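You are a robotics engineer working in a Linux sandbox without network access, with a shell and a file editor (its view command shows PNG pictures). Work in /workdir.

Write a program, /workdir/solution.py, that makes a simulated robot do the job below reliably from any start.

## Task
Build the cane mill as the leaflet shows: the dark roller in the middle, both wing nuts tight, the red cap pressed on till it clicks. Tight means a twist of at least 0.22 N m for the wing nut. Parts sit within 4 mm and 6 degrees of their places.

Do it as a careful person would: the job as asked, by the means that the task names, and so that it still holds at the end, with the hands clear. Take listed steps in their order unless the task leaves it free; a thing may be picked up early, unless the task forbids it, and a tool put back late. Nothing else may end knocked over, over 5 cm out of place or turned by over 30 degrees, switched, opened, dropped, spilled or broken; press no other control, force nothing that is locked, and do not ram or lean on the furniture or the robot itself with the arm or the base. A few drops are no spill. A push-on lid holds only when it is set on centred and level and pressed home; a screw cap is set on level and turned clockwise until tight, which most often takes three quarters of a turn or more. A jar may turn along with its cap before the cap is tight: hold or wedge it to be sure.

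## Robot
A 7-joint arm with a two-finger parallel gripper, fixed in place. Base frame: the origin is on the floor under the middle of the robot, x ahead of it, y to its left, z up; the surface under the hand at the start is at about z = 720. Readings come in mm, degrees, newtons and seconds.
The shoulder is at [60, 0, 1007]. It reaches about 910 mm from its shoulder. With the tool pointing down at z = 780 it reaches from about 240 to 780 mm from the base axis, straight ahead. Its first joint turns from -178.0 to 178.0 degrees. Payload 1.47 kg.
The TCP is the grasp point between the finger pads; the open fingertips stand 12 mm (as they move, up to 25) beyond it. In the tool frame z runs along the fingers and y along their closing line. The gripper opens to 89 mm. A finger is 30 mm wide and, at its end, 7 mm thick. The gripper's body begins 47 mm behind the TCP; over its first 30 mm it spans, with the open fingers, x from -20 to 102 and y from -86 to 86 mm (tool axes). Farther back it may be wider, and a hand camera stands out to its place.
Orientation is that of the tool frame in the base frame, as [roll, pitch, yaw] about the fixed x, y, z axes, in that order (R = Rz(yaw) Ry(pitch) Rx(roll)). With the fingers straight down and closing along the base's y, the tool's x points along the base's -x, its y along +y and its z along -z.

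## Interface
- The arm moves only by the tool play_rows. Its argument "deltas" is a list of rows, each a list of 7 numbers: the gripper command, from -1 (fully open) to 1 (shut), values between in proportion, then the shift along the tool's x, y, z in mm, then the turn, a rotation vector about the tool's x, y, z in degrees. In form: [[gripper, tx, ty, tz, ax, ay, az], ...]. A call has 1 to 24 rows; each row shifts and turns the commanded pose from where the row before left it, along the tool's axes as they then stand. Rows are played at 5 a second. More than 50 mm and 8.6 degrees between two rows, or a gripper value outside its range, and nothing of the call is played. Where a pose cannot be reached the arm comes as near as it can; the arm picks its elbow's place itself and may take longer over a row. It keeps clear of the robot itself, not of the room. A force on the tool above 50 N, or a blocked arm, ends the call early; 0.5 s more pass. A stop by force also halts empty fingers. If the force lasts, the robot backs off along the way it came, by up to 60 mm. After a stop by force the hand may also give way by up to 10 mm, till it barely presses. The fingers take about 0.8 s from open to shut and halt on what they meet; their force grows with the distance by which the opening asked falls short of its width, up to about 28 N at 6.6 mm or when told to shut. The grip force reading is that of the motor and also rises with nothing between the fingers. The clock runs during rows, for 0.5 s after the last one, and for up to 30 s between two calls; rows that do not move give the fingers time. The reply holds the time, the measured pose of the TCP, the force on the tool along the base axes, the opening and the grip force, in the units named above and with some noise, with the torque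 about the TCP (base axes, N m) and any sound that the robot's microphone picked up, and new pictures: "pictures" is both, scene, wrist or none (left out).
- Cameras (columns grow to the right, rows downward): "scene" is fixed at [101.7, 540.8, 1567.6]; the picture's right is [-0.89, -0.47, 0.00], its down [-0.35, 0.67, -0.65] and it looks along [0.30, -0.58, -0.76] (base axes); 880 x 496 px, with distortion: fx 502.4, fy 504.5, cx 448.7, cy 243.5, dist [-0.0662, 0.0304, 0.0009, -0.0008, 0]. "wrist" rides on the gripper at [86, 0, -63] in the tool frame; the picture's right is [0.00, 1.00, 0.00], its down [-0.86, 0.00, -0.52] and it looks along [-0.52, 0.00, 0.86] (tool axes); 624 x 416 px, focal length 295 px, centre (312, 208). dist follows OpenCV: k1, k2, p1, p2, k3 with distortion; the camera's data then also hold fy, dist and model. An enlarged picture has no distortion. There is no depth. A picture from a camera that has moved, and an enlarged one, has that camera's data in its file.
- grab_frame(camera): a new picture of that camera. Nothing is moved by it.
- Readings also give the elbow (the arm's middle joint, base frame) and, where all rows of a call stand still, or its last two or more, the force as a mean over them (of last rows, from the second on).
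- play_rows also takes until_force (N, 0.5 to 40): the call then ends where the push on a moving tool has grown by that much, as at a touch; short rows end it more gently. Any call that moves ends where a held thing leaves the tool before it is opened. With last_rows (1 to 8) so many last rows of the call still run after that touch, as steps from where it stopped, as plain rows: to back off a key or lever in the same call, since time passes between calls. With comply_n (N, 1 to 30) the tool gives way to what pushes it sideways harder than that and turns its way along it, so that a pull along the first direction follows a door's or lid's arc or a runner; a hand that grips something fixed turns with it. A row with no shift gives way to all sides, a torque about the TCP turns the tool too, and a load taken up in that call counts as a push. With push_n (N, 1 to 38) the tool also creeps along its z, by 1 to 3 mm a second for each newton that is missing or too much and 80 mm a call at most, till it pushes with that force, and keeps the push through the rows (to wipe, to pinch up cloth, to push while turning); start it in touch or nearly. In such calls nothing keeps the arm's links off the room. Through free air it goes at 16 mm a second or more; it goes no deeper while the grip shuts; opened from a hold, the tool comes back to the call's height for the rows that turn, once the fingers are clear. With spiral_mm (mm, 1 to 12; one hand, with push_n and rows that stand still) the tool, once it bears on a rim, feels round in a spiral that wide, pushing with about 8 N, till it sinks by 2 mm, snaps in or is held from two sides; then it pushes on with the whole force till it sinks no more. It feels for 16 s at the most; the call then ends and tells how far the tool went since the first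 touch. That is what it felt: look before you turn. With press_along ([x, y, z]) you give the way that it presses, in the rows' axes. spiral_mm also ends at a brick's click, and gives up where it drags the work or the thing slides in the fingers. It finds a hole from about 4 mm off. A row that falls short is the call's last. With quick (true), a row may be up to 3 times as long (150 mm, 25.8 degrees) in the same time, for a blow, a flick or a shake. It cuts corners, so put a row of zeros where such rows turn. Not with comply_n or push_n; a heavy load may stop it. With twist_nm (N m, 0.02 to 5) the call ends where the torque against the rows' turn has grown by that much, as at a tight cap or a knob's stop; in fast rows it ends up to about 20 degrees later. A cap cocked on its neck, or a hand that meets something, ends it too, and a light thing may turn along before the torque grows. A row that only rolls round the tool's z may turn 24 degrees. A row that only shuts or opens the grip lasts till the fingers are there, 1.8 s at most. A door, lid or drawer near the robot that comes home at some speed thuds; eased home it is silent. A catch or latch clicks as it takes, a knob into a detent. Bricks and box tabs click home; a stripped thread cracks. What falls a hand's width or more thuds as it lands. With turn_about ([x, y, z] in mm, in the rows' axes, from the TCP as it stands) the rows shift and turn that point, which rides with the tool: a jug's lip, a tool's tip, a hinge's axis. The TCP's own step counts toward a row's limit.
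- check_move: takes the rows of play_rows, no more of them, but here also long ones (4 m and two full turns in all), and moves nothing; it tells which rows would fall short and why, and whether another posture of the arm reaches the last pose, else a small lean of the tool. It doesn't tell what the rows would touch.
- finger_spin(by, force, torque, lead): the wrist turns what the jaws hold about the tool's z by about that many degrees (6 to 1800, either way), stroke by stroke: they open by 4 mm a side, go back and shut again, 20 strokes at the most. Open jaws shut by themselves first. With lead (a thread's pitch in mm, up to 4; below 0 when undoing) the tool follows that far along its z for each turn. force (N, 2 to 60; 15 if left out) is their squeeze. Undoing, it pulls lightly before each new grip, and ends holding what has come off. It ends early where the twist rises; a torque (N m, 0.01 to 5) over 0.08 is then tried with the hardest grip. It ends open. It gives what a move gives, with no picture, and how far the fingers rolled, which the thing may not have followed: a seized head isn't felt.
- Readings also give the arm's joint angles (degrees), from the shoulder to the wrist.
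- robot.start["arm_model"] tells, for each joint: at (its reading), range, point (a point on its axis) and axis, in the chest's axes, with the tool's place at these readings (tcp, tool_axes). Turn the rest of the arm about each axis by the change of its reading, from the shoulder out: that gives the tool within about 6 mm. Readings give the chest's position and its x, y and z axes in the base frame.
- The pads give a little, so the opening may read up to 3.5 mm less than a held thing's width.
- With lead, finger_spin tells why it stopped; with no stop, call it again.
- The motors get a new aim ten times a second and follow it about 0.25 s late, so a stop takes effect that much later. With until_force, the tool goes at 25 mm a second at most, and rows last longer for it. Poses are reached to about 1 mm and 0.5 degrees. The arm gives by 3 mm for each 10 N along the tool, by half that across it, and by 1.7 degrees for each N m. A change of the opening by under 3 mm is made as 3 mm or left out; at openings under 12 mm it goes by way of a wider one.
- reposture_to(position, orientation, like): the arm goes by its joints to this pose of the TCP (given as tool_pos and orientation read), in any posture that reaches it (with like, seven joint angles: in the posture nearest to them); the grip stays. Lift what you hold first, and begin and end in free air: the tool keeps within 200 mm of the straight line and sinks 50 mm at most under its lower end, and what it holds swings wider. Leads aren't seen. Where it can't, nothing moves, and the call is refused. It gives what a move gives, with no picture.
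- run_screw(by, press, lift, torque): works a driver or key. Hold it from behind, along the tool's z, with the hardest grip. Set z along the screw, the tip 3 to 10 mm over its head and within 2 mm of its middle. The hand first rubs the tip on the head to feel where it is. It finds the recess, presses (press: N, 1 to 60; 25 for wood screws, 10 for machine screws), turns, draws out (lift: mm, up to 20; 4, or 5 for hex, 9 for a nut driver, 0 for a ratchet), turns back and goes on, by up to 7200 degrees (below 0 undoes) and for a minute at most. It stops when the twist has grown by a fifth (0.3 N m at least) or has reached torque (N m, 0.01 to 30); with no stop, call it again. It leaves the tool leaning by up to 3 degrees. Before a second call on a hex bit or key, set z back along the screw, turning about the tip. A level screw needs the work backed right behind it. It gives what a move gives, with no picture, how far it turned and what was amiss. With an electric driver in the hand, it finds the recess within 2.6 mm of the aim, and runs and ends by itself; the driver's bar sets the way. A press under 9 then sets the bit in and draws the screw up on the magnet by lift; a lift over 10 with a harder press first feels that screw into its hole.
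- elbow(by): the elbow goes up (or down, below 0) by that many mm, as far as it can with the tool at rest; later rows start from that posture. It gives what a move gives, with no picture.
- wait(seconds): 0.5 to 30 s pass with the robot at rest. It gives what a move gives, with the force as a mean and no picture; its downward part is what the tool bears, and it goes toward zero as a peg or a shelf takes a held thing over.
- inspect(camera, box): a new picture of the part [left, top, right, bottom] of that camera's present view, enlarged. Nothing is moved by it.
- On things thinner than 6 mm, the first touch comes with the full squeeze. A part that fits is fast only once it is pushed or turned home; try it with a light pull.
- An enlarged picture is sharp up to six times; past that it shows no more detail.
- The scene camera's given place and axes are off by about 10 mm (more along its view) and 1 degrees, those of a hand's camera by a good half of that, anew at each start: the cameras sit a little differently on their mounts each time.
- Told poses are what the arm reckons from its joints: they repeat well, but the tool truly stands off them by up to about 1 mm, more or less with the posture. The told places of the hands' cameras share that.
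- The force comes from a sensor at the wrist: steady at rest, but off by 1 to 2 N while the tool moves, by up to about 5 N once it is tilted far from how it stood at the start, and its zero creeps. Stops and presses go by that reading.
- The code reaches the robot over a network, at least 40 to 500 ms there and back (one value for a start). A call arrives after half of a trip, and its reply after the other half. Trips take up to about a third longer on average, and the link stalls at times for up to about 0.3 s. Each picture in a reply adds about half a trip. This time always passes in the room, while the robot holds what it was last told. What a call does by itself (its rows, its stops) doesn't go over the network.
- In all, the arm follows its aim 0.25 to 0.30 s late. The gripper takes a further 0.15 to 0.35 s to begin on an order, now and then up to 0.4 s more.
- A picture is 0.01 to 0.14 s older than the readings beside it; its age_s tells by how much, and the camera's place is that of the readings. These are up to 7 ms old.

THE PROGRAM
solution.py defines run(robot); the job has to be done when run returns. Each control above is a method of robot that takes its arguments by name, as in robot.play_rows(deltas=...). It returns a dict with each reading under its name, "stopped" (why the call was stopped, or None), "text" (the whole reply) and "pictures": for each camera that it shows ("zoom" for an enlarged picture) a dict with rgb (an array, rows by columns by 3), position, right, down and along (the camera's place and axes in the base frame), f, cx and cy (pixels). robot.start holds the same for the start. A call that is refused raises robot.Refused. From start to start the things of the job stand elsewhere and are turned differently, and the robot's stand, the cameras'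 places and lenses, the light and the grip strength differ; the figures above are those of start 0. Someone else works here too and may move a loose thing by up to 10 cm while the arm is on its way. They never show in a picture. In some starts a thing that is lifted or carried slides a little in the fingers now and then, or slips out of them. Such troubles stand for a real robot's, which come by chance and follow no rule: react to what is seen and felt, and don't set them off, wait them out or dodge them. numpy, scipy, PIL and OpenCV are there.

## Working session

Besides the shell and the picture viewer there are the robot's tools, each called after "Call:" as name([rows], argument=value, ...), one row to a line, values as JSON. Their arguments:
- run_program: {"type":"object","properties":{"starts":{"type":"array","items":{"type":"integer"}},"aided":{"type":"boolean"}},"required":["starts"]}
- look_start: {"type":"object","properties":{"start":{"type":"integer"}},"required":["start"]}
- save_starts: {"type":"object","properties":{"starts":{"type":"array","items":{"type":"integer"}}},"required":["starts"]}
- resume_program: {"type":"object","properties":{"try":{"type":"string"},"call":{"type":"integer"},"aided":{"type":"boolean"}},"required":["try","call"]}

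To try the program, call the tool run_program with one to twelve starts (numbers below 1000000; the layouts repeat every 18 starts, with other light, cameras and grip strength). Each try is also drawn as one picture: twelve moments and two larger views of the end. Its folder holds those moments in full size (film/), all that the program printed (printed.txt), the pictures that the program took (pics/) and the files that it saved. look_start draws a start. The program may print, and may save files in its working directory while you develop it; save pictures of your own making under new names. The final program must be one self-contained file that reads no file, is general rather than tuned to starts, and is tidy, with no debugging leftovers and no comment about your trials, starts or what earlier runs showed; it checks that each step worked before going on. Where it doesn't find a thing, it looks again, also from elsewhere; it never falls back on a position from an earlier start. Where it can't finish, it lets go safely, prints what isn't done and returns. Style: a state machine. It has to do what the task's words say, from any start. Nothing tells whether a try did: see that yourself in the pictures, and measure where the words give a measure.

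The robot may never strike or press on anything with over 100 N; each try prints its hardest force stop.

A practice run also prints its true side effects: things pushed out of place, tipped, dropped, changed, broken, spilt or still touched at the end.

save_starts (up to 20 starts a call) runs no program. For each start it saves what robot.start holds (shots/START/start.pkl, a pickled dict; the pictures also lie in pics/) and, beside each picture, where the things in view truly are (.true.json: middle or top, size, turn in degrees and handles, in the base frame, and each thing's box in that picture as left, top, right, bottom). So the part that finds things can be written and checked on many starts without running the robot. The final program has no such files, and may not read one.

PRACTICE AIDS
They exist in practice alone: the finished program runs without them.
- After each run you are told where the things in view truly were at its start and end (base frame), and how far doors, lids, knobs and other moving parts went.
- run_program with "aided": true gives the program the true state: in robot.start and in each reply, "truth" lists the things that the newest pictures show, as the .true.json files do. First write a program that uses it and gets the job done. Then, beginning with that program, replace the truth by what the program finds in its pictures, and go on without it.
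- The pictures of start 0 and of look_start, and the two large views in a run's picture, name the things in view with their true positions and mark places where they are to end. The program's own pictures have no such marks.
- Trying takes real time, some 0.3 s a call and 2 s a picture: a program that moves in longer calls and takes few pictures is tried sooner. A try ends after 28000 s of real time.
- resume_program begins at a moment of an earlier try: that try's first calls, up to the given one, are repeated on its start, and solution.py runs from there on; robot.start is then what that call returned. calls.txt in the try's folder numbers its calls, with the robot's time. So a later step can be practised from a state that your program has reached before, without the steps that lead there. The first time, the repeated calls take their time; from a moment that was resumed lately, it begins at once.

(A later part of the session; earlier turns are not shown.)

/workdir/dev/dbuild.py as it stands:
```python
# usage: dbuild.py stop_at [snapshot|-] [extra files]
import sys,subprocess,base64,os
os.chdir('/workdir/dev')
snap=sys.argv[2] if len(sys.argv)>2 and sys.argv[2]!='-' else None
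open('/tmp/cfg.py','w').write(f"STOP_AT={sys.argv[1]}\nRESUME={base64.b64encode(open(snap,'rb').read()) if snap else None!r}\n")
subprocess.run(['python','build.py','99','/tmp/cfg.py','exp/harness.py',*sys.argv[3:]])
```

```bash
cd /workdir/dev; cat exp/harness.py; cat src/50_job.py
```

```text
# ---- dev harness
MAX_TROUBLE=4
import re,pickle,time,base64,traceback
np.set_printoptions(precision=1,suppress=True,linewidth=200)
KINDS={k.name:k for k in (MILL,SHEET,*LOOSE_KINDS)}
class H: n=0; job=None; f=None; t0=0; quiet=0; before=None; sups=None
def log(*a):
    H.f.write(re.sub(r'(?<=[^ ]) +',' ',' '.join(f'{x:.2f}' if isinstance(x,float) else str(x) for x in a)).replace('[ ','[').replace(' ]',']').replace("'",'').replace('until_force','uf')+'\n'); H.f.flush()
class Spy:
    def __init__(s,r): s._r=r; s.start=r.start; s.Refused=r.Refused
    def __getattr__(s,name):
        f=getattr(s._r,name)
        def g(**k):
            H.n+=1
            try: r=f(**k)
            except s.Refused as e: log(H.n,name,'REFUSED',e); raise
            if name in('inspect','grab_frame'): return r
            if name=='check_move': return r
            if r['stopped']: H.stops.write(f'{H.n} {r["stopped"]}\n'); H.stops.flush()
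            o={a:b for a,b in k.items() if a not in('deltas','position','orientation','like')}
            extra=''
            if 'deltas' in k:
                d=np.array(k['deltas']); extra=f'{len(d)}r z{d[:,3].sum():.0f}'
            j=H.job; rel=''
            if j is not None and j.mill is not None and j.grasp is not None:
                R=Rotation.from_euler("xyz", r["orientation"], degrees=True).as_matrix()
                P=inverse(j.mill.pose)@pose(r['tool_pos'],R)@j.grasp; rel=f'part {P[:3,3]} yaw {heading(P[:3,0]):.1f} tilt {angle_between(P[:3,2],UP):.1f}'
            else: rel=f"at {np.array(r['tool_pos'])}"
            if j is not None and 'deltas' in k and not r['stopped'] and 'push_n' not in k:
                A=j.arm.aim
                for x in k['deltas']: A=A@pose(x[1:4],turn(x[4:]))
                rel+=f" e{np.array(r['tool_pos'])-A[:3,3]}"
            T=[l for l in r['text'].split('\n') if l and not any(l.startswith(x) for x in('clock','tool_pos','orientation','contact_force','wrist_torque','width','grip_force','joint angles','elbow','chest','truth','joints allow','mean force'))]
            T=[re.sub(r'; the commanded pose.*','',l).replace('the force on the tool changed by as much as was asked','touch').replace('stopped in row ','@').replace('the tool went since the first touch','went') for l in T]
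            log(f'  {H.n} t{r["clock"]:.0f}',name.replace('play_rows','rows'),extra,o or '','->',rel,'F',np.array(r.get('mean force',r['contact_force'])),'Mz %.2f'%r['wrist_torque'][2],'w',r['width'],' | '.join(T)[:330])
            return r
        return g
def overlay(view,items,name):
    im=view.rgb.copy()
    for sh,T,col,others in items:
        p,d=view.outline(sh,T,others,most=3000)
        for u in view.project(apply(T,p)): cv2.circle(im,(int(round(u[0]*16)),int(round(u[1]*16))),9,col,-1,cv2.LINE_AA,4)
    cv2.imwrite(f'ov_{H.n:04d}_{name}.jpg',im[...,::-1],[cv2.IMWRITE_JPEG_QUALITY,92])
_fit=fit_pose
def fit_pose(views,shape,T,spread,others=(),*a,**k):
    P,s=_fit(views,shape,T,spread,others,*a,**k)
    name=next((k.name for k in KINDS.values() if k.shape is shape),'x').replace(' ','_')
    if H.sups is not None: H.sups.append((name,s))
    if not H.quiet:
        R=views[0].tool[:3,:3]; T=H.before if H.before is not None else T; H.before=None
        log(f'  {H.n} fit {name} s {s:.2f} d(tool) {R.T@(apply(P,shape.middle)-apply(T,shape.middle))} rot {R.T@turn_of(P[:3,:3]@T[:3,:3].T)}')
        overlay(views[-1],[(shape,P,(0,255,0),others)],name)
    return P,s
def hinted(name,f):
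    m=getattr(Job,name)
    def g(s,*a,**k):
        H.before=f(s,*a)
        return m(s,*a,**k)
    setattr(Job,name,g)
hinted('refit',lambda s,t,*a:t.pose); hinted('check',lambda s:s.goal); hinted('refit_grasp',lambda s:s.held); hinted('on_shaft',lambda s:pose((*s.goal[:2,3],TABLE+32.3),s.goal[:3,:3]))
_fm=Job.moved
def moved(s,views,near=None):
    H.quiet+=1; H.sups=[]
    r=_fm(s,views,near); H.quiet-=1
    if H.sups: log(f'  {H.n} review',' '.join(f'{n[:4]}{v:.2f}' for n,v in sorted(H.sups,key=lambda x:x[1])[:3]),'moved',[(t.kind.name,t.middle) for t in r])
    H.sups=None
    return r
Job.moved=moved
_rate=Finder.rate
def rate(s,*a,**k):
    r=_rate(s,*a,**k); H.rated+=r; return r
Finder.rate=rate; H.rated=[]
_fmi=Job.take_stock
def take_stock(s,views,near=None):
    old=list(s.world.things); H.rated=[]; r=_fmi(s,views,near); new=[t for t in s.world.things if t not in old]; sc={id(t):x for x,t in H.rated}
    log('  found',[f'{t.kind.name} {t.middle}@{t.tilt:.0f} s{sc[id(t)]:.2f}' for t in new] if len(new)<6 else f'{len(new)} min {min(sc[id(t)] for t in new):.2f}','missing',[k.name for k in s.world.missing()],'leads',[p.round() for p in s.leads])
    if len(views)<10: pickle.dump(dict(snap=snapshot(s),near=near,new=[s.world.things.index(t) for t in new],views=pack(views)),open(f'search{H.n}.pkl','wb'))
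    return r
Job.take_stock=take_stock
def lean(T): return angle_between(T[:3,2],-UP)
def pack(v): return [dict(rgb=cv2.imencode('.png',x.rgb)[1],f=x.f,centre=x.centre,tool=x.tool,opening=x.opening) for x in v]
def quiet(f):
    def g(*a,**k):
        H.quiet+=1
        try: return f(*a,**k)
        finally: H.quiet-=1
    return g
Finder.find=quiet(Finder.find); calibrate=quiet(calibrate); find_leaflet=quiet(find_leaflet)
_sweep=Job.sweep
def sweep(s):
    v=_sweep(s)
    pickle.dump(pack(v),open(f'sweep{s.sweeps}.pkl','wb'))
    return v
Job.sweep=sweep
def snapshot(j):
    w=j.world
    return dict(things=[(t.kind.name,t.pose,t.built_in) for t in w.things],built=[w.things.index(t) for t in j.built],table=w.table,hue=j.hue,he=j.arm.hand_eye,n=H.n,sweeps=j.sweeps,jaws=j.arm.jaws,
                start={k:(v if k!='pictures' else {'wrist':{**v['wrist'],'rgb':np.zeros((416,624,0),np.uint8)}}) for k,v in j.arm.robot.start.items() if k in('arm_model','chest position','pictures')})
def restore(j,d):
    w=j.world; w.things=[Thing(KINDS[n],T,b) for n,T,b in d['things']]; j.built=[w.things[i] for i in d['built']]
    w.table=d['table']; j.hue=d['hue']; j.arm.hand_eye=d['he']; H.n=d['n']; j.sweeps=d['sweeps']; j.mill=w.all(MILL)[0]; j.arm.jaws=d['jaws']
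def traced(name):
    f=getattr(Job,name)
    def g(s):
        if name=='choose':
            pickle.dump(snapshot(s),open(f'snap_{H.n}.pkl','wb'))
            if len(s.built)>=STOP_AT: return State.DONE
        log(f'{H.n} [{time.time()-H.t0:.0f}s] {name.upper()}',s.steps[min(len(s.built),len(s.steps)-1)].name)
        try: r=f(s)
        except Trouble as e:
            log(f'{H.n} TROUBLE in {name}:',e)
            if len(s.troubles)>=MAX_TROUBLE: raise SystemError(str(e))
            raise
        if name=='survey':
            log('  he',s.arm.hand_eye[:3,3]-NOMINAL_HAND_EYE[:3,3],'mill',s.mill.pose[:3,3],heading(s.mill.pose[:3,0]))
        if name=='choose' and r is State.LOCATE:
            p=s.plan; h=p.hold
            log(f'  plan {p.thing.kind.name} {p.thing.middle}@{p.thing.tilt:.0f} build={s.building} g{p.thing.kind.grips.index(h.grip)} hc{h.cost:.1f} c{p.cost:.1f} lean {lean(p.pick):.0f}/{lean(p.drop):.0f} spin {polar_of(p.pick)[5]:.0f}/{polar_of(p.drop)[5]:.0f} to {p.drop[:3,3]}')
        return r
    setattr(Job,name,g)
for st in State:
    if hasattr(Job,st.name.lower()): traced(st.name.lower())
_print=print
def print(*a): pass
def run(robot):
    H.f=open('log.txt','w'); H.stops=open('stops.txt','w'); H.t0=time.time(); cv2.setNumThreads(1)
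    spy=Spy(robot); d=pickle.loads(base64.b64decode(RESUME)) if RESUME else None
    if d: spy.start={**robot.start,**d['start']}
    j=H.job=Job(spy)
    if d: restore(j,d)
    try:
        if 'EXPERIMENT' in globals(): EXPERIMENT(j)
        else: j.run(State.CHOOSE if d else State.SURVEY)
    except Exception as e:
        log(traceback.format_exc() if not isinstance(e,Trouble) else ''); _print('ENDED',repr(e))
    _print(f'built {len(j.built)} calls {H.n} real {time.time()-H.t0:.0f}s cpu {time.process_time():.0f}s')
# --------------------------------------------------------------------------------------
# The job
# --------------------------------------------------------------------------------------

NUT_TORQUE = 0.30       # N m; well over the 0.22 that counts as tight
THREAD_PITCH = 1.25
GIVE = 0.6              # mm by which the arm yields to a newton along the tool
PATIENCE = 16           # new attempts at one step before the job is given up
TILES = ((0, 0, 324, 216), (300, 0, 624, 216), (0, 150, 324, 366), (300, 150, 624, 366))
NEAR_TILES = ((0, 50, 324, 266), (300, 50, 624, 266))


class State(enum.Enum):
    SURVEY = enum.auto()        # look over the whole table
    SEARCH = enum.auto()        # look closely round a place where a missing thing may be
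    CHOOSE = enum.auto()        # plan the next move of a part
    LOCATE = enum.auto()        # look at it again from over it
    PICK = enum.auto()
    SLIDE = enum.auto()         # along the table, out of a tight place
    SET_DOWN = enum.auto()      # on the table, to be taken again in a better way
    SEAT = enum.auto()          # in the mill
    THREAD = enum.auto()        # start a nut on its stud
    TIGHTEN = enum.auto()
    PRESS = enum.auto()
    CHECK = enum.auto()
    RECOVER = enum.auto()
    LAY_DOWN = enum.auto()      # get rid of a part that is badly held
    DONE = enum.auto()


class Job:
    """Builds the mill. Each state is a method that returns the next state or raises Trouble."""

    def __init__(self, robot):
        self.arm = Arm(robot)
        self.world = World(self.arm.kinematics)
        self.steps, self.built = leaflet_steps(), []
        self.hue = self.mill = None
        self.plan, self.building = None, False
        self.goal = None        # where the plan's part is to end
        self.grasp = None       # the held part's pose in the tool's frame
        self.grip_opening = 0.0
        self.leads, self.searched, self.surveyed, self.sweeps = [], [], False, 0
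        self.troubles, self.attempts = [], 0    # in the present step: the states that failed, the plans made

    def run(self, state=State.SURVEY):
        while state is not State.DONE:
            try:
                state = getattr(self, state.name.lower())()
            except (Trouble, ValueError) as trouble:
                print(f"{self.step.name}: {trouble}")
                self.troubles.append(state)
                state = State.RECOVER if len(self.troubles) < PATIENCE + 4 else State.DONE
        left = [step.name for step in self.steps[len(self.built):]]
        print("Not done: " + ", ".join(left) if left else "The mill is built.")

    @property
    def step(self):
        return self.steps[len(self.built)]

    @property
    def part(self):
        return self.plan.thing

    @property
    def held(self):
        """The held part's pose."""
        return self.arm.tool @ self.grasp

    @property
    def holding(self):
        return self.grasp is not None and abs(self.arm.opening - self.grip_opening) < 2.2

    def bodies(self, *left_out):
        return [t.body for t in self.world.without(*left_out)]

    # ---- moving about

    def go(self, goal, **options):
        stopped = self.arm.move(goal, **options)
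        if stopped or self.arm.miss(goal)[0] > 6:
            raise Trouble(f"a move did not arrive ({stopped})")

    def go_high(self, goal, joints=None):
        stopped = self.arm.reposture(goal, joints)
        if stopped:
            raise Trouble(f"a move over the table was stopped ({stopped})")

    def way_up(self, tool, rise, near=None):
        thing = self.part if self.grasp is not None else None
        load = thing and (thing.kind.shape, self.grasp)
        for margin in (1.0, 0.0):
            way = self.world.way_up(tool, rise, self.world.without(thing), load, near, margin)
            if way:
                return way
        raise Trouble("there is no free way for the arm")

    def rise(self, by):
        """Straight up by so much at least, gently at first, and on to a pose over everything."""
        aim = self.arm.aim
        way, clear = self.way_up(aim, by, self.arm.joints), shifted(aim, UP * min(by, 30))
        stopped = self.arm.follow(between(aim, clear, 10) + between(clear, way.corner)
                                  + between(way.corner, way.top))
        if stopped:
            raise Trouble(f"the way up was stopped ({stopped})")

    def get_clear(self):
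        """Up over everything, from wherever the tool is. Returns whether it got there."""
        arm, level = self.arm, self.world.ceiling() + 20
        try:
            self.rise(HOVER * (arm.aim[2, 3] < level))
            return True
        except Trouble:
            return not arm.move(shifted(arm.aim, UP * max(0, level - arm.aim[2, 3])), step=10, until_force=10)

    def come_over(self, tool, height, rise):
        """From over everything to some height over a pose."""
        way, goal = self.way_up(tool, rise), shifted(tool, UP * height)
        self.go_high(way.top, way.joints)
        stopped = self.arm.follow(between(way.top, way.corner) + between(way.corner, goal), rest=2)
        if stopped or self.arm.miss(goal)[0] > 6:
            raise Trouble(f"the way down did not arrive ({stopped})")

    # ---- looking

    def sweep(self):
        """Views of the whole table, from other places each time."""
        views, aside = [], wrap(9 * self.sweeps, 28)
        stations = [((azimuth + aside, 500, 1150, 33), (None, *TILES)) for azimuth in (-56, -28, 0, 28, 56)]
        stations += [((azimuth + aside, 380, 1100, 8), NEAR_TILES) for azimuth in (48, 16, -16, -48)]
        self.sweeps += 1
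        self.arm.set_jaws(FULL_OPENING)
        for station, windows in stations:
            self.go_high(polar_pose(*station, 0, 0))
            views += [self.arm.look(window) for window in windows]
        return views

    def find_mill(self, views):
        """Find the base, and from close views of it, how the camera sits on the hand."""
        arm, self.hue = self.arm, table_hue(views)
        finder = Finder(views, self.hue)
        found = finder.find(MILL, 1, MILL.rests)
        if not found:
            raise Trouble("the mill's base was not found")
        mill = found[0]
        close = best_views(views, BASE, mill.pose, most=3)
        azimuth, radius = polar_of(mill.pose)[:2]
        for z, *attitude in ((260, 0, 0, -125), (200, 0, 0, -40), (260, 15, 12, 40), (200, 0, 0, 110)):
            self.go_high(polar_pose(azimuth, radius - 20, TABLE + 260, *attitude))
            self.go(shifted(arm.aim, UP * (z - 260)), rest=1)
            close += [arm.look_at(apply(mill.pose, BASE.corners)),
                      arm.look_at(apply(mill.pose, [(SLOT_X, 0, 40), (0, 70, 44), (0, -70, 44)]))]
        self.go(shifted(arm.aim, UP * 60))
        hand_eye, mill.pose, support = calibrate(close, mill.pose)
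        if support < 0.55:
            raise Trouble("the mill's base was not seen clearly")
        for view in views:
            view.hand_eye = arm.hand_eye = hand_eye
        self.mill, self.world.table = mill, finder.table
        self.world.things = [mill, find_leaflet([v for v in views if v.f < 1.2 * views[0].f], mill)]
< truncated lines 297-382 >
...corners), 12)]
        T = search_pose(views, top, upright, 3.5, 0.5, np.arange(-45, 45, 3), others)
        T, support = fit_pose(views, top, T, (1.5, 1.5, 0.3, 0, 0, 5), others, reach=0.7)
        if support < 0.3:
            raise Trouble(f"the {roller.kind.name}'s shaft was not seen")
        spin = wrap(heading(T[:3, 0]) - heading(goal[:3, 0]), 90) * bool(self.part.kind.period)
        return pose((*T[:2, 3], goal[2, 3]), turn(UP * spin) @ goal[:3, :3])

    # ---- handling the held part

    def height(self):
        """How far the held part is over its goal."""
        return self.held[2, 3] - self.goal[2, 3]

    def carry_to(self, T, height, **options):
        self.go(shifted(T, UP * height) @ inverse(self.grasp), **options)

    def lower(self, place, entries, force, down_to=0.0):
        """Move the held part down over a place, slowly where it may meet something, till it is resisted."""
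        levels, end = [self.height()], down_to or -GIVE * force - 1
        while levels[-1] > end:
            near = levels[-1] < 6 or any(-2.5 < levels[-1] - entry < 6 for entry in entries)
            levels.append(max(levels[-1] - (np.clip(force / 3, 1, 2) if near else 5), end))
        path = [shifted(place, UP * z) @ inverse(self.grasp) for z in levels[1:]]
        self.arm.follow(path, rest=2, until_force=force)
        if not self.holding:
            raise Trouble(f"the {self.part.kind.name} left the hand")

    def insert(self, place, entries, down_to, enough):
        """Bring the held part down to some height over a place, feeling for the way where it catches."""
        arm = self.arm
        for attempt in range(len(entries) + 3):
            self.lower(place, entries, 6, down_to)
            stuck = self.height()
            if stuck > max(enough, down_to + 2.5):
                self.lower(place, entries, 9, down_to)
            if self.height() < enough:
                return
            down = (arm.aim[:3, :3].T @ -UP).tolist()
            if self.height() > stuck - 2.5 and self.part.kind in (GEARS, CRANKS) and attempt:
                arm.follow([turned(arm.aim, UP * a, place[:3, 3]) for a in (2, 4, 6, 4, 2, 0, -2, -4, -6, -4, -2, 0)],
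                           push_n=6, press_along=down)
            if self.height() > stuck - 2.5:
                arm.follow([], rest=5, push_n=9, spiral_mm=2.5, press_along=down)
                aside = (self.held[:3, 3] - place[:3, 3]) * (1, 1, 0)
                if np.linalg.norm(aside) > 5:
                    break
                if self.height() < stuck - 2:
                    place = shifted(place, aside)
        if self.height() > enough:
            raise Trouble(f"the {self.part.kind.name} did not go in")

    def let_go(self):
        self.part.pose, self.grasp = self.held, None
        self.arm.set_jaws(max(self.plan.hold.grip.width, self.arm.opening) + 7)

    def screw(self, degrees, lead=THREAD_PITCH, pace=12.0, **options):
        """Turn the tool clockwise about the stud, sinking by lead for each full turn."""
        angles = np.linspace(0, degrees, int(np.ceil(abs(degrees) / pace)) + 1)[1:]
        return self.arm.follow([shifted(turned(self.arm.aim, -UP * a, self.goal[:3, 3]), -UP * lead * a / 360)
                                for a in angles], **options)

    # ---- states

    def survey(self):
        views = self.sweep()
        if self.mill is None:
            self.find_mill(views)
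        self.leads, self.surveyed = [], True
        return self.take_stock(views)

    def search(self):
        point = np.r_[self.leads.pop(0)[:2], TABLE + 20]
        self.searched.append(point)
        ring, views = point + np.c_[circle(SEARCH_RADIUS, sides=8), np.zeros(8)], []
        self.arm.set_jaws(FULL_OPENING)
        for out, left in ((10, -26), (-22, 0), (10, 26)):
            self.go_high(self.world.vantage(point, out + 8 * (len(self.troubles) % 3 - 1), left))
            views += [self.arm.look(), self.arm.look_at(ring, 0)]
        return self.take_stock(views, point)

    def choose(self):
        if len(self.built) == len(self.steps) or self.attempts > PATIENCE:
            return State.DONE
        self.plan, self.attempts = None, self.attempts + 1
        if not self.world.loose(self.step.kind):
            raise Trouble(f"no {self.step.kind.name} was found")
        self.plan, self.building = self.world.plan_for(self.step, self.mill.pose @ self.step.place)
        self.goal = shifted(self.plan.drop @ inverse(self.plan.hold.tool), -UP * self.step.release * self.building)
        return State.LOCATE

    def locate(self):
        arm, world, plan, part = self.arm, self.world, self.plan, self.part
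        corners, middle = apply(part.pose, part.kind.shape.corners), part.middle
        if arm.jaws < FULL_OPENING:
            arm.set_jaws(FULL_OPENING)
        self.go_high(world.vantage(middle, -12, 14 * (-1) ** self.attempts))
        views = [arm.look(), arm.look_at(corners, 20)]
        self.forget(*self.moved(views, middle))
        if self.leads:
            return State.SEARCH
        self.come_over(plan.pick, HOVER, HOVER)
        change = self.refit(part, [views[1], arm.look_at(corners)])
        plan.pick = change @ plan.pick
        if np.linalg.norm(part.middle - middle) + np.linalg.norm(turn_of(change[:3, :3])) / 2 > 3:
            source = plan.pick @ inverse(plan.hold.tool)
            pick = world.best_pose(part.kind, plan.hold, source[None], world.without(part), (8, 4), HOVER)
            if not pick or not plan.hold.grip.lifts:
                self.rise(0)
                return State.CHOOSE
            plan.opening = pick[2]
        return State.PICK

    def pick(self):
        arm, plan, grip = self.arm, self.plan, self.plan.hold.grip
        self.world.failed_holds.append(plan.hold)
        arm.set_jaws(plan.opening)
        self.go(shifted(plan.pick, UP * HOVER))
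        if arm.move(plan.pick, step=8, rest=1, until_force=8) and arm.miss(plan.pick)[0] > 2.5:
            raise Trouble(f"the fingers met something on their way to the {self.part.kind.name}")
        at = apply(inverse(arm.tool) @ plan.pick @ inverse(plan.hold.tool), grip.at) * (1, 0, 1)
        arm.set_jaws(0)
        if not -min(5, grip.width / 2) < arm.opening - grip.width < 2:
            arm.set_jaws(plan.opening)
            raise Trouble(f"the {self.part.kind.name} is not between the fingers")
        R = plan.hold.tool[:3, :3].T
        self.grasp, self.grip_opening = pose(at - R @ grip.at, R), arm.opening
        self.world.failed_holds.pop()
        if self.building and self.part.kind is NUTS and np.linalg.norm((self.held - self.goal)[:2, 3]) < 4:
            return State.TIGHTEN        # it is on its stud already
        if not grip.lifts:
            return State.SLIDE
        self.rise(HOVER)
        return State.SEAT if self.building else State.SET_DOWN

    def slide(self):
        self.go(shifted(self.arm.aim, (self.plan.drop - self.arm.aim)[:3, 3] * (1, 1, 0)), step=5, until_force=10)
        self.let_go()
        self.rise(HOVER)
        return State.CHOOSE

    def set_down(self):
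        self.come_over(self.plan.drop, 20, HOVER)
        self.refit_grasp()
        self.carry_to(self.goal, 8)
        self.lower(self.goal, (), 3)
        self.let_go()
        if not self.get_clear():
            raise Trouble("the way up was stopped")
        if self.part.tilt < 5:
            self.part.pose = resting(self.part.kind.shape, self.goal[:3, :3], *self.part.middle[:2])
            return State.CHOOSE
        self.forget(self.part)          # it may have rolled or tipped
        return State.SEARCH

    def seat(self):
        step = self.step
        hover = step.entries[0] - step.release + 20
        self.come_over(self.plan.drop, hover, hover)
        self.refit_grasp()
        if step.kind is NUTS:
            return State.THREAD
        first = self.on_shaft() if step.caught else self.goal
        self.carry_to(first, step.entries[0] + 7)
        if step.caught:
            self.insert(first, step.entries, step.caught, step.caught + 3)
            self.carry_to(self.goal, step.caught, step=1, rest=1)
        self.arm.clicked = False
        self.insert(self.goal, step.entries, step.release, step.pressed or 3)
        self.let_go()
        return State.PRESS if step.pressed else State.CHECK

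    def thread(self):
        arm, entry = self.arm, self.step.entries[0]
        self.screw(-155 - arm.joints[6], lead=0)
        self.goal = pose(self.goal[:3, 3], yaw=heading(self.held[:3, 0]))
        self.carry_to(self.goal, entry + 7)
        self.lower(self.goal, (entry - 2,), 4)
        if not entry - 6 < self.height() < entry + 1:
            raise Trouble("the wing nut did not meet its stud")
        arm.move(shifted(arm.aim, -UP * 2), rest=2)
        if self.screw(270, pace=8, twist_nm=0.12, rest=2):
            self.screw(-155 - arm.joints[6])
            raise Trouble("the wing nut jammed on its stud")
        level = arm.tool[2, 3]
        easy = shifted(arm.aim, UP * (level - arm.aim[2, 3]))
        arm.move(shifted(easy, UP * 3.5), step=1.5, rest=3)
        if arm.tool[2, 3] > level + 1.8:
            raise Trouble("the wing nut did not take the thread")
        arm.move(easy, step=1.5)
        return State.TIGHTEN

    def tighten(self):
        """Half turns of the wrist till the nut bears, then small ones till it is tight."""
        arm, idle = self.arm, 0.0
        for _ in range(24):
            if arm.joints[6] > 25:
                arm.set_jaws(54)
                self.screw(-180, lead=0, pace=20, rest=2)
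                idle = arm.twist
                arm.set_jaws(0)
            if not self.holding:
                raise Trouble("the wings are not between the fingers")
            bears = self.screw(115 - arm.joints[6], twist_nm=0.1, rest=2)
            for _ in range(14 if bears else 0):
                self.screw(1.5, rest=3)
                if arm.twist - idle > NUT_TORQUE:
                    if self.height() > 5.5:
                        raise Trouble("the wing nut jammed on its stud")
                    self.goal = pose(self.goal[:3, 3], yaw=heading(self.held[:3, 0]))
                    self.let_go()
                    return State.CHECK
        raise Trouble("the wing nut does not get tight")

    def press(self):
        """Press the part home with the fingertips, which also tells how deep it sits."""
        arm, kind = self.arm, self.part.kind
        opening = 0.0 if kind in (STRAINERS, KINGS, PALES, CAPS) else 18.0      # astride a shaft or a stud
        top = kind.shape.corners[np.hypot(*kind.shape.corners[:, :2].T) < 25, 2].max()
        home = pose(self.goal[:3, 3] + UP * (top + fingertip(opening)), arm.aim[:3, :3])
        self.go(shifted(home, UP * (max(self.part.pose[2, 3] - self.goal[2, 3], 0) + 6)), step=15)
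        arm.set_jaws(opening)
        arm.move(shifted(home, -UP * 3), step=2, rest=2, until_force=3)

        def is_home():
            return arm.clicked if kind is CAPS else arm.tool[2, 3] - home[2, 3] < 1.2

        for force in (12, 19, 25, 31, 35, 38, 38) if self.step.pressed else (15,):
            if not is_home():
                arm.follow([], rest=10, push_n=force, comply_n=2)
        for _ in range(5 if self.step.pressed else 0):      # on up to the arm's own limit
            if is_home() or arm.move(shifted(arm.aim, -UP * 2), step=1, rest=5):
                break
        pressed = arm.clicked if kind is CAPS else arm.tool[2, 3] - home[2, 3] < 2.8
        arm.move(shifted(arm.aim, UP * (25 + GIVE * abs(arm.force[2]))), step=5, rest=2)
        if not pressed:
            raise Trouble(f"the {kind.name} could not be pressed home")
        return State.CHECK

    def check(self):
        """See that the part has stayed in its place."""
        arm, part, place = self.arm, self.part, self.goal
        shape, others, part.pose = part.kind.shape, self.bodies(part), place
        self.rise(self.step.entries[0] + 15)
        corners, levels = apply(place, shape.corners), np.arange(-12, 25)
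        views = [arm.look_at(corners, 20)]
        arm.move(arm.aim @ pose(Y * np.copysign(60, (SHOULDER - arm.aim[:3, 3]) @ arm.aim[:3, 1])), rest=2)
        views.append(arm.look_at(corners, 20))
        T = best_of(views, shape, place, [shifted(place, UP * z) for z in levels], 1.5, others,
                    0.02 * np.sqrt(np.abs(levels)))[1]
        T, support = fit_pose(views, shape, T, (1, 1, 1, 1.5, 1.5, 3), others, reach=3, about=T[:3, 3])
        off = T[:3, 3] - place[:3, 3]
        if support < 0.45 or np.hypot(*off[:2]) > 4 or not -7 < off[2] < 4:
            raise Trouble(f"the {part.kind.name} is not in its place")
        part.built_in = True
        self.built.append(part)
        self.plan, self.building, self.troubles, self.attempts = None, False, [], 0
        self.world.failed_holds = []
        return State.CHOOSE

    def recover(self):
        """Go on with a part that is still well held, or else free the hand and look for the part."""
        arm, failed, patient = self.arm, self.troubles[-1], len(self.troubles) < PATIENCE
        if self.grasp is not None:
            arm.follow([], rest=4)      # fingers that have lost their part take a moment to shut
            if self.holding and failed in (State.SEAT, State.THREAD) and self.troubles.count(failed) % 3 and patient:
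                self.rise(self.step.entries[0] + 20)
                return State.SEAT
            guided = (self.building and np.linalg.norm((self.held - self.goal)[:2, 3]) < 4
                      and self.height() < self.step.entries[0] - 1)
            borne = failed is State.TIGHTEN or not self.holding and (
                guided or heights((self.part.kind.shape, self.held))[0] < TABLE + 12)
            if arm.opening > 2 and not borne and failed is not State.LAY_DOWN:
                return State.LAY_DOWN
            self.let_go()
            if guided and failed is State.SEAT and patient:
                return State.PRESS
        if failed is State.CHOOSE:
            self.forget(*self.world.loose(self.step.kind))
        elif self.plan and self.part in self.world.things:
            self.forget(self.part)
        self.plan = None
        self.get_clear()
        if not patient or self.troubles.count(State.CHOOSE) > 3:
            return State.DONE
        return State.SEARCH if self.leads else State.SURVEY

    def lay_down(self):
        arm, spots = self.arm, self.world.free_spots(self.part)
        if spots and self.get_clear():
            arm.reposture(polar_pose(*polar_of(pose(spots[0]))[:2], *polar_of(arm.aim)[2:]))
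        arm.move(shifted(arm.aim, UP * (TABLE - arm.aim[2, 3])), step=5, until_force=4)
        self.let_go()
        self.forget(self.part)
        self.plan = None
        self.get_clear()
        return State.SEARCH if len(self.troubles) < PATIENCE else State.DONE


def run(robot):
    Job(robot).run()
```

```bash
cd /workdir/dev; cp -r src /tmp/src_v7; python dbuild.py 99; sed -n 150,240p src/50_job.py
```

```text
2263 lines
            self.go(shifted(arm.aim, UP * (z - 260)), rest=1)
            close += [arm.look_at(apply(mill.pose, BASE.corners)),
                      arm.look_at(apply(mill.pose, [(SLOT_X, 0, 40), (0, 70, 44), (0, -70, 44)]))]
        self.go(shifted(arm.aim, UP * 60))
        hand_eye, mill.pose, support = calibrate(close, mill.pose)
        if support < 0.55:
            raise Trouble("the mill's base was not seen clearly")
        for view in views:
            view.hand_eye = arm.hand_eye = hand_eye
        self.mill, self.world.table = mill, finder.table
        self.world.things = [mill, find_leaflet([v for v in views if v.f < 1.2 * views[0].f], mill)]

    def forget(self, *things):
        """These things are no longer known; the search for them begins where they were."""
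        self.world.things = self.world.without(*things)
        self.leads += [thing.middle for thing in things]

    def moved(self, views, near=None):
        """The loose things (round a point) that the views should show and do not."""
        gone = []
        for thing in self.world.movable():
            if near is None or np.linalg.norm((thing.middle - near)[:2]) < 190:
                others = self.bodies(thing)
                showing = best_views(views, *thing.body, others, most=2, least=0.7)
                if showing and fit_pose(showing, *thing.body, (2, 2, 0, 0, 0, 2), others, reach=3)[1] < 0.4:
                    gone.append(thing)
        return gone

    def take_stock(self, views, near=None):
        """Find what is missing in new views, and say where to go on."""
        world = self.world
        self.forget(*self.moved(views, near))
        finder = Finder(views, self.hue, world.things, world.table)
        world.things = finder.known
        for kind in world.missing():
            as_laid_out = near is None and not self.built and kind not in (KINGS, PALES)
            seats = [self.goal] if self.building and kind is self.step.kind else []
            finder.find(kind, kind.count - len(world.all(kind)), kind.rests[:1] if as_laid_out else kind.rests,
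                        near, seats, least=0.66 if near is None else 0.58)
        self.leads += [thing.middle for thing in finder.doubtful if not finder.clashes(thing)][:4]
        self.leads += [point for kind in world.missing() for point in finder.blobs(kind, finder.on_table, 2)]
        self.leads = [p for p in self.leads if all(np.linalg.norm((p - q)[:2]) > 45 for q in self.searched)]
        if world.missing() and self.leads and len(self.searched) < (7 if self.surveyed else 3):
            return State.SEARCH
        if world.missing() and not self.surveyed:
            return State.SURVEY
        self.leads, self.searched, self.surveyed = [], [], False
        return State.CHOOSE

    def refit(self, thing, views):
        """Correct a loose thing's pose from close views, the last of which has to show it."""
        shape, others = thing.kind.shape, self.bodies(thing)
        turns = np.arange(-5, 6) * 110 / shape.radius if thing.kind.period or thing.tilt % 175 > 5 else (0,)
        T = search_pose(views[-1:], shape, thing.settled(), 6, 1.0, turns, others)
        fits = [fit_pose(views, shape, T, (2, 2, 0.2, 0.2, 0.2, 4), others)]
        for lift in (0, 6, 12) if fits[0][1] < 0.8 else ():     # it may be perched on something
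            start = shifted(T, unit(views[-1].camera[:3, 3] - thing.middle) * lift)
            perched, support = fit_pose(views, shape, start, (3, 3, 3, 4, 4, 4), others, reach=3)
            fits.append((perched, support - 0.05))
        T = max(fits, key=lambda fit: fit[1])[0]
        if shape in SHAFTS:
            T = search_pose(views, SHAFTS[shape], T, 1, 0.5, range(-45, 45, 3), others, axis=T[:3, 2])
        T, support = fit_pose(views[-1:], shape, T, (0.5, 0.5, 0, 0, 0, 0.3), others)
        if support < 0.45:
            raise Trouble(f"the {thing.kind.name} is not where it was")
        change, thing.pose = T @ inverse(thing.pose), T
        return change

    def refit_grasp(self):
        """Look how the part lies between the fingers, where it may have slid or swung."""
        shape, grip, others = self.part.kind.shape, self.plan.hold.grip, self.bodies(self.part)
        views = [self.arm.look_at(apply(self.held, shape.corners), 12)]
        tool = views[0].tool
        T, across = tool @ self.grasp, tool[:3, 1]
        aside, at = unit(np.cross(across, -UP)), apply(T, grip.at)
        down, swings = np.cross(aside, across), np.arange(-4, 5) * min(5, 120 / shape.radius)
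        if shape is STRAINER:       # seen edge on, it does not tell a swing
            swings = (0,)
        slips = np.array(list(itertools.product(range(-1, 14), swings)))
        poses = [shifted(turned(T, across * angle, at), down * d) for d, angle in slips]
        T = best_of(views, shape, T, poses, 1.0, others, np.sqrt(np.abs(slips)) @ (0.02, 0.03))[1]
        T, support = fit_pose(views, shape, T, (0.3, 1, 0.3, 0.3, 0.5, 3 if grip.round else 0.5), others,
                              axes=np.c_[aside, across, down], about=at)
        if support < 0.4:
            raise Trouble(f"the {self.part.kind.name} was not seen in the hand")
        self.grasp = inverse(tool) @ T
        self.grasp[1, 3] -= apply(self.grasp, grip.at)[1]       # the pads centre it
        self.part.pose = self.held

    def on_shaft(self):
        """Look at the roller under the held part. Returns the part's place on the roller as that stands."""
```

Call:
run_program(starts=[72,73,75,76,77,78])

```text
start 72: the program ran to its end; ended at 1579 s after 879 calls; force stops 0; side effects: none; picture: runs/029_start72/film.png
truly, at the start (base frame, mm): pale roller middle [516.0, 271.0, 786.0], turned 123.0 degrees; brass bush middle [480.0, 371.0, 731.0], turned 58.0 degrees; brass bush middle [491.0, 115.0, 731.0], turned 29.0 degrees; brass bush middle [407.0, 152.0, 731.0], turned 77.0 degrees; black pillar middle [373.0, -313.0, 757.0], turned 19.0 degrees; brass bush middle [347.0, 184.0, 731.0], turned -88.0 degrees; brass bush middle [466.0, 187.0, 731.0], turned 78.0 degrees; brass bush middle [411.0, 220.0, 731.0], turned -63.0 degrees; dark king roller middle [695.0, 15.0, 798.0], turned -158.0 degrees; red head beam middle [459.0, -288.0, 726.0], turned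 -99.0 degrees; yellow gear middle [683.0, -197.0, 731.0], turned 127.0 degrees; yellow gear middle [366.0, -419.0, 731.0], turned -114.0 degrees; black pillar middle [552.0, -520.0, 757.0], turned -103.0 degrees; yellow gear middle [467.0, -525.0, 731.0], turned 37.0 degrees; mill crank middle [344.0, -206.0, 751.0], turned 36.0 degrees; juice strainer middle [440.0, 26.0, 744.0], turned -116.0 degrees
truly, at the end (base frame, mm): pale roller middle [580.0, -132.0, 818.0], turned 15.0 degrees; brass bush middle [580.0, -29.0, 849.0], turned -20.0 degrees; black pillar middle [580.0, 26.0, 801.0], turned 128.0 degrees; dark king roller middle [579.0, -80.0, 830.0], turned -180.0 degrees; red head beam middle [580.0, -80.0, 845.0], turned -90.0 degrees; yellow gear middle [580.0, -132.0, 871.0], turned 106.0 degrees; yellow gear middle [580.0, -30.0, 871.0], turned -165.0 degrees; black pillar middle [580.0, -187.0, 801.0], turned -127.0 degrees; yellow gear middle [579.0, -81.0, 871.0], turned 90.0 degrees; mill crank middle [533.0, -81.0, 911.0], turned -180.0 degrees; juice strainer middle [531.0, -79.0, 765.0], turned 90.0 degrees; pale roller middle [580.0, -30.0, 818.0], turned -165.0 degrees; wing nut middle [580.0, -186.0, 864.0], turned 139.0 degrees; wing nut middle [580.0, 26.0, 864.0], turned 162.0 degrees; red shaft cap middle [578.0, -80.0, 907.0], turned -144.0 degrees; strainer holder middle [440.0, 26.0, 728.0], turned -116.0 degrees
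built 20 calls 879 real 2581s cpu 250s

start 73: the program ran to its end; ended at 1446 s after 765 calls; force stops 0; side effects: none; picture: runs/029_start73/film.png
truly, at the start (base frame, mm): pale roller middle [481.0, 379.0, 786.0], turned -72.0 degrees; brass bush middle [416.0, -72.0, 731.0], turned 20.0 degrees; brass bush middle [375.0, 107.0, 731.0], turned 177.0 degrees; brass bush middle [404.0, 198.0, 731.0], turned 102.0 degrees; black pillar middle [556.0, -390.0, 757.0], turned 145.0 degrees; brass bush middle [414.0, 2.0, 731.0], turned -174.0 degrees; brass bush middle [323.0, -10.0, 731.0], turned 11.0 degrees; brass bush middle [430.0, 127.0, 731.0], turned 63.0 degrees; dark king roller middle [748.0, 131.0, 798.0], turned -119.0 degrees; red head beam middle [338.0, -376.0, 726.0], turned -88.0 degrees; yellow gear middle [424.0, -203.0, 731.0], turned 164.0 degrees; yellow gear middle [475.0, -384.0, 731.0], turned -137.0 degrees; black pillar middle [496.0, -509.0, 757.0], turned 18.0 degrees; yellow gear middle [589.0, -631.0, 731.0], turned -173.0 degrees; mill crank middle [371.0, -605.0, 751.0], turned 49.0 degrees; juice strainer middle [319.0, -184.0, 744.0], turned -95.0 degrees
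truly, at the end (base frame, mm): pale roller middle [531.0, -79.0, 818.0], turned -166.0 degrees; black pillar middle [531.0, -236.0, 801.0], turned 131.0 degrees; dark king roller middle [530.0, -130.0, 830.0], turned -90.0 degrees; red head beam middle [530.0, -130.0, 845.0], turned -90.0 degrees; yellow gear middle [531.0, -79.0, 871.0], turned -166.0 degrees; yellow gear middle [529.0, -129.0, 871.0], turned -90.0 degrees; black pillar middle [531.0, -24.0, 801.0], turned 7.0 degrees; yellow gear middle [531.0, -181.0, 871.0], turned 105.0 degrees; mill crank middle [484.0, -129.0, 911.0], turned 180.0 degrees; juice strainer middle [481.0, -130.0, 765.0], turned -90.0 degrees; pale roller middle [531.0, -181.0, 818.0], turned -165.0 degrees; wing nut middle [530.0, -236.0, 864.0], turned -46.0 degrees; wing nut middle [530.0, -24.0, 864.0], turned 155.0 degrees; red shaft cap middle [528.0, -129.0, 907.0], turned -28.0 degrees; leaflet middle [753.0, -223.0, 853.0], turned -91.0 degrees; roller holder middle [570.0, 154.0, 734.0], turned -95.0 degrees
built 20 calls 765 real 2436s cpu 183s

start 75: the program ran to its end; ended at 1596 s after 792 calls; force stops 0; side effects: none; picture: runs/029_start75/film.png
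truly, at the start (base frame, mm): pale roller middle [293.0, 340.0, 786.0], turned 21.0 degrees; brass bush middle [459.0, 323.0, 731.0], turned 87.0 degrees; brass bush middle [651.0, -9.0, 731.0], turned 167.0 degrees; brass bush middle [473.0, 400.0, 731.0], turned 71.0 degrees; black pillar middle [657.0, -461.0, 757.0], turned -123.0 degrees; brass bush middle [658.0, 249.0, 731.0], turned -31.0 degrees; brass bush middle [386.0, 46.0, 731.0], turned -56.0 degrees; brass bush middle [343.0, 144.0, 731.0], turned 67.0 degrees; dark king roller middle [442.0, 138.0, 798.0], turned 144.0 degrees; red head beam middle [387.0, -360.0, 726.0], turned -81.0 degrees; yellow gear middle [545.0, -301.0, 731.0], turned 146.0 degrees; yellow gear middle [654.0, -262.0, 731.0], turned 5.0 degrees; black pillar middle [290.0, -268.0, 757.0], turned -165.0 degrees; yellow gear middle [361.0, -192.0, 731.0], turned 88.0 degrees; mill crank middle [283.0, -135.0, 751.0], turned 105.0 degrees; juice strainer middle [362.0, -97.0, 744.0], turned -77.0 degrees
truly, at the end (base frame, mm): pale roller middle [531.0, -131.0, 818.0], turned -75.0 degrees; brass bush middle [530.0, -29.0, 849.0], turned -164.0 degrees; black pillar middle [531.0, -186.0, 801.0], turned -161.0 degrees; dark king roller middle [530.0, -80.0, 830.0], turned 90.0 degrees; red head beam middle [530.0, -80.0, 845.0], turned -90.0 degrees; yellow gear middle [529.0, -80.0, 871.0], turned -179.0 degrees; yellow gear middle [531.0, -131.0, 871.0], turned 15.0 degrees; black pillar middle [531.0, 26.0, 801.0], turned -54.0 degrees; yellow gear middle [531.0, -29.0, 871.0], turned 15.0 degrees; mill crank middle [485.0, -80.0, 912.0], turned 180.0 degrees; juice strainer middle [481.0, -80.0, 765.0], turned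 -90.0 degrees; pale roller middle [530.0, -29.0, 818.0], turned 106.0 degrees; wing nut middle [530.0, 26.0, 864.0], turned -18.0 degrees; wing nut middle [530.0, -186.0, 864.0], turned -42.0 degrees; red shaft cap middle [529.0, -80.0, 906.0], turned -104.0 degrees; strainer holder middle [362.0, -97.0, 728.0], turned -77.0 degrees
built 20 calls 792 real 2708s cpu 200s

start 76: the program ran to its end; ended at 1730 s after 739 calls; force stops 0; side effects: none; picture: runs/029_start76/film.png
truly, at the start (base frame, mm): pale roller middle [349.0, 404.0, 786.0], turned -136.0 degrees; brass bush middle [302.0, 498.0, 731.0], turned 90.0 degrees; brass bush middle [393.0, 491.0, 731.0], turned -141.0 degrees; brass bush middle [598.0, 82.0, 731.0], turned -4.0 degrees; black pillar middle [470.0, -149.0, 757.0], turned 116.0 degrees; brass bush middle [322.0, 310.0, 731.0], turned 140.0 degrees; brass bush middle [553.0, 362.0, 731.0], turned 153.0 degrees; brass bush middle [228.0, 345.0, 731.0], turned -5.0 degrees; dark king roller middle [436.0, 347.0, 805.0], turned -14.0 degrees; red head beam middle [357.0, -220.0, 726.0], turned -88.0 degrees; yellow gear middle [343.0, 173.0, 731.0], turned 47.0 degrees; yellow gear middle [605.0, -18.0, 731.0], turned 77.0 degrees; black pillar middle [509.0, -247.0, 757.0], turned -91.0 degrees; yellow gear middle [541.0, -333.0, 731.0], turned 129.0 degrees; mill crank middle [259.0, -269.0, 751.0], turned -152.0 degrees; juice strainer middle [346.0, 1.0, 744.0], turned -105.0 degrees
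truly, at the end (base frame, mm): pale roller middle [481.0, 19.0, 818.0], turned 105.0 degrees; brass bush middle [481.0, 19.0, 849.0], turned -18.0 degrees; black pillar middle [481.0, -36.0, 801.0], turned 71.0 degrees; dark king roller middle [481.0, 70.0, 830.0], turned -89.0 degrees; red head beam middle [481.0, 70.0, 845.0], turned 90.0 degrees; yellow gear middle [481.0, 70.0, 871.0], turned 1.0 degrees; yellow gear middle [481.0, 18.0, 871.0], turned -75.0 degrees; black pillar middle [481.0, 176.0, 801.0], turned -1.0 degrees; yellow gear middle [481.0, 121.0, 871.0], turned -75.0 degrees; mill crank middle [436.0, 70.0, 912.0], turned -180.0 degrees; juice strainer middle [430.0, 70.0, 765.0], turned -90.0 degrees; pale roller middle [481.0, 121.0, 818.0], turned 15.0 degrees; wing nut middle [480.0, 176.0, 864.0], turned -178.0 degrees; wing nut middle [480.0, -36.0, 864.0], turned -26.0 degrees; red shaft cap middle [480.0, 70.0, 906.0], turned -173.0 degrees; strainer holder middle [346.0, 1.0, 728.0], turned -105.0 degrees
built 20 calls 739 real 2754s cpu 160s

start 77: the program ran to its end; ended at 2007 s after 1047 calls; force stops 1, the hardest at 124 N; side effects: none; picture: runs/029_start77/film.png
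truly, at the start (base frame, mm): pale roller middle [657.0, 435.0, 786.0], turned 15.0 degrees; brass bush middle [686.0, 278.0, 731.0], turned 100.0 degrees; brass bush middle [315.0, 106.0, 731.0], turned -146.0 degrees; brass bush middle [334.0, -47.0, 731.0], turned -148.0 degrees; black pillar middle [302.0, -384.0, 757.0], turned 137.0 degrees; brass bush middle [406.0, 309.0, 731.0], turned 52.0 degrees; brass bush middle [319.0, 241.0, 731.0], turned 127.0 degrees; brass bush middle [341.0, 340.0, 731.0], turned -163.0 degrees; dark king roller middle [654.0, -45.0, 798.0], turned 148.0 degrees; red head beam middle [513.0, -420.0, 726.0], turned -178.0 degrees; yellow gear middle [415.0, -287.0, 731.0], turned 105.0 degrees; yellow gear middle [568.0, -323.0, 731.0], turned 92.0 degrees; black pillar middle [677.0, -243.0, 757.0], turned 118.0 degrees; yellow gear middle [507.0, -230.0, 731.0], turned 4.0 degrees; mill crank middle [315.0, -287.0, 751.0], turned 90.0 degrees; juice strainer middle [410.0, -90.0, 744.0], turned -106.0 degrees
truly, at the end (base frame, mm): pale roller middle [530.0, -81.0, 818.0], turned -76.0 degrees; black pillar middle [530.0, 76.0, 801.0], turned -112.0 degrees; brass bush middle [530.0, -81.0, 849.0], turned -16.0 degrees; dark king roller middle [530.0, -30.0, 830.0], turned -180.0 degrees; red head beam middle [530.0, -30.0, 845.0], turned 90.0 degrees; yellow gear middle [530.0, -30.0, 871.0], turned -180.0 degrees; yellow gear middle [530.0, 21.0, 871.0], turned 16.0 degrees; black pillar middle [530.0, -137.0, 801.0], turned 81.0 degrees; yellow gear middle [531.0, -81.0, 871.0], turned -75.0 degrees; mill crank middle [484.0, -30.0, 911.0], turned -180.0 degrees; juice strainer middle [481.0, -31.0, 765.0], turned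 90.0 degrees; pale roller middle [531.0, 21.0, 818.0], turned -164.0 degrees; wing nut middle [530.0, 76.0, 864.0], turned 169.0 degrees; wing nut middle [530.0, -136.0, 864.0], turned 142.0 degrees; red shaft cap middle [529.0, -30.0, 907.0], turned -113.0 degrees; strainer holder middle [412.0, -90.0, 728.0], turned -106.0 degrees
built 20 calls 1047 real 3264s cpu 381s

start 78: the program ran to its end; ended at 1488 s after 533 calls; force stops 0; side effects: none; picture: runs/029_start78/film.png
truly, at the start (base frame, mm): pale roller middle [595.0, 472.0, 786.0], turned -160.0 degrees; brass bush middle [237.0, 368.0, 731.0], turned 21.0 degrees; brass bush middle [596.0, 218.0, 731.0], turned -5.0 degrees; brass bush middle [275.0, 271.0, 731.0], turned 105.0 degrees; black pillar middle [607.0, -364.0, 757.0], turned 109.0 degrees; brass bush middle [348.0, 70.0, 731.0], turned 157.0 degrees; brass bush middle [592.0, 355.0, 731.0], turned -90.0 degrees; brass bush middle [263.0, 15.0, 731.0], turned -44.0 degrees; dark king roller middle [413.0, 164.0, 798.0], turned -123.0 degrees; red head beam middle [461.0, -425.0, 726.0], turned 77.0 degrees; yellow gear middle [557.0, -260.0, 731.0], turned -87.0 degrees; yellow gear middle [344.0, -211.0, 731.0], turned -66.0 degrees; black pillar middle [388.0, -81.0, 757.0], turned -159.0 degrees; yellow gear middle [295.0, -472.0, 731.0], turned 102.0 degrees; mill crank middle [313.0, -363.0, 751.0], turned -134.0 degrees; juice strainer middle [316.0, -89.0, 744.0], turned -71.0 degrees
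truly, at the end (base frame, mm): pale roller middle [482.0, -82.0, 819.0], turned 104.0 degrees; brass bush middle [450.0, -78.0, 760.0], turned 9.0 degrees; black pillar middle [481.0, 76.0, 801.0], turned -142.0 degrees; brass bush middle [481.0, -31.0, 849.0], turned -112.0 degrees; brass bush middle [481.0, 20.0, 849.0], turned -12.0 degrees; dark king roller middle [481.0, -30.0, 830.0], turned 180.0 degrees; red head beam middle [480.0, -31.0, 845.0], turned 90.0 degrees; yellow gear middle [557.0, -260.0, 731.0], turned -87.0 degrees; yellow gear middle [344.0, -211.0, 731.0], turned -66.0 degrees; black pillar middle [480.0, -137.0, 801.0], turned -164.0 degrees; yellow gear middle [295.0, -472.0, 731.0], turned 102.0 degrees; mill crank middle [313.0, -363.0, 751.0], turned -134.0 degrees; juice strainer middle [431.0, -30.0, 765.0], turned -90.0 degrees; pale roller middle [481.0, 21.0, 818.0], turned -75.0 degrees; wing nut middle [317.0, 335.0, 729.0], turned -149.0 degrees; wing nut middle [348.0, -6.0, 729.0], turned -177.0 degrees
built 12 calls 533 real 2742s cpu 740s
```

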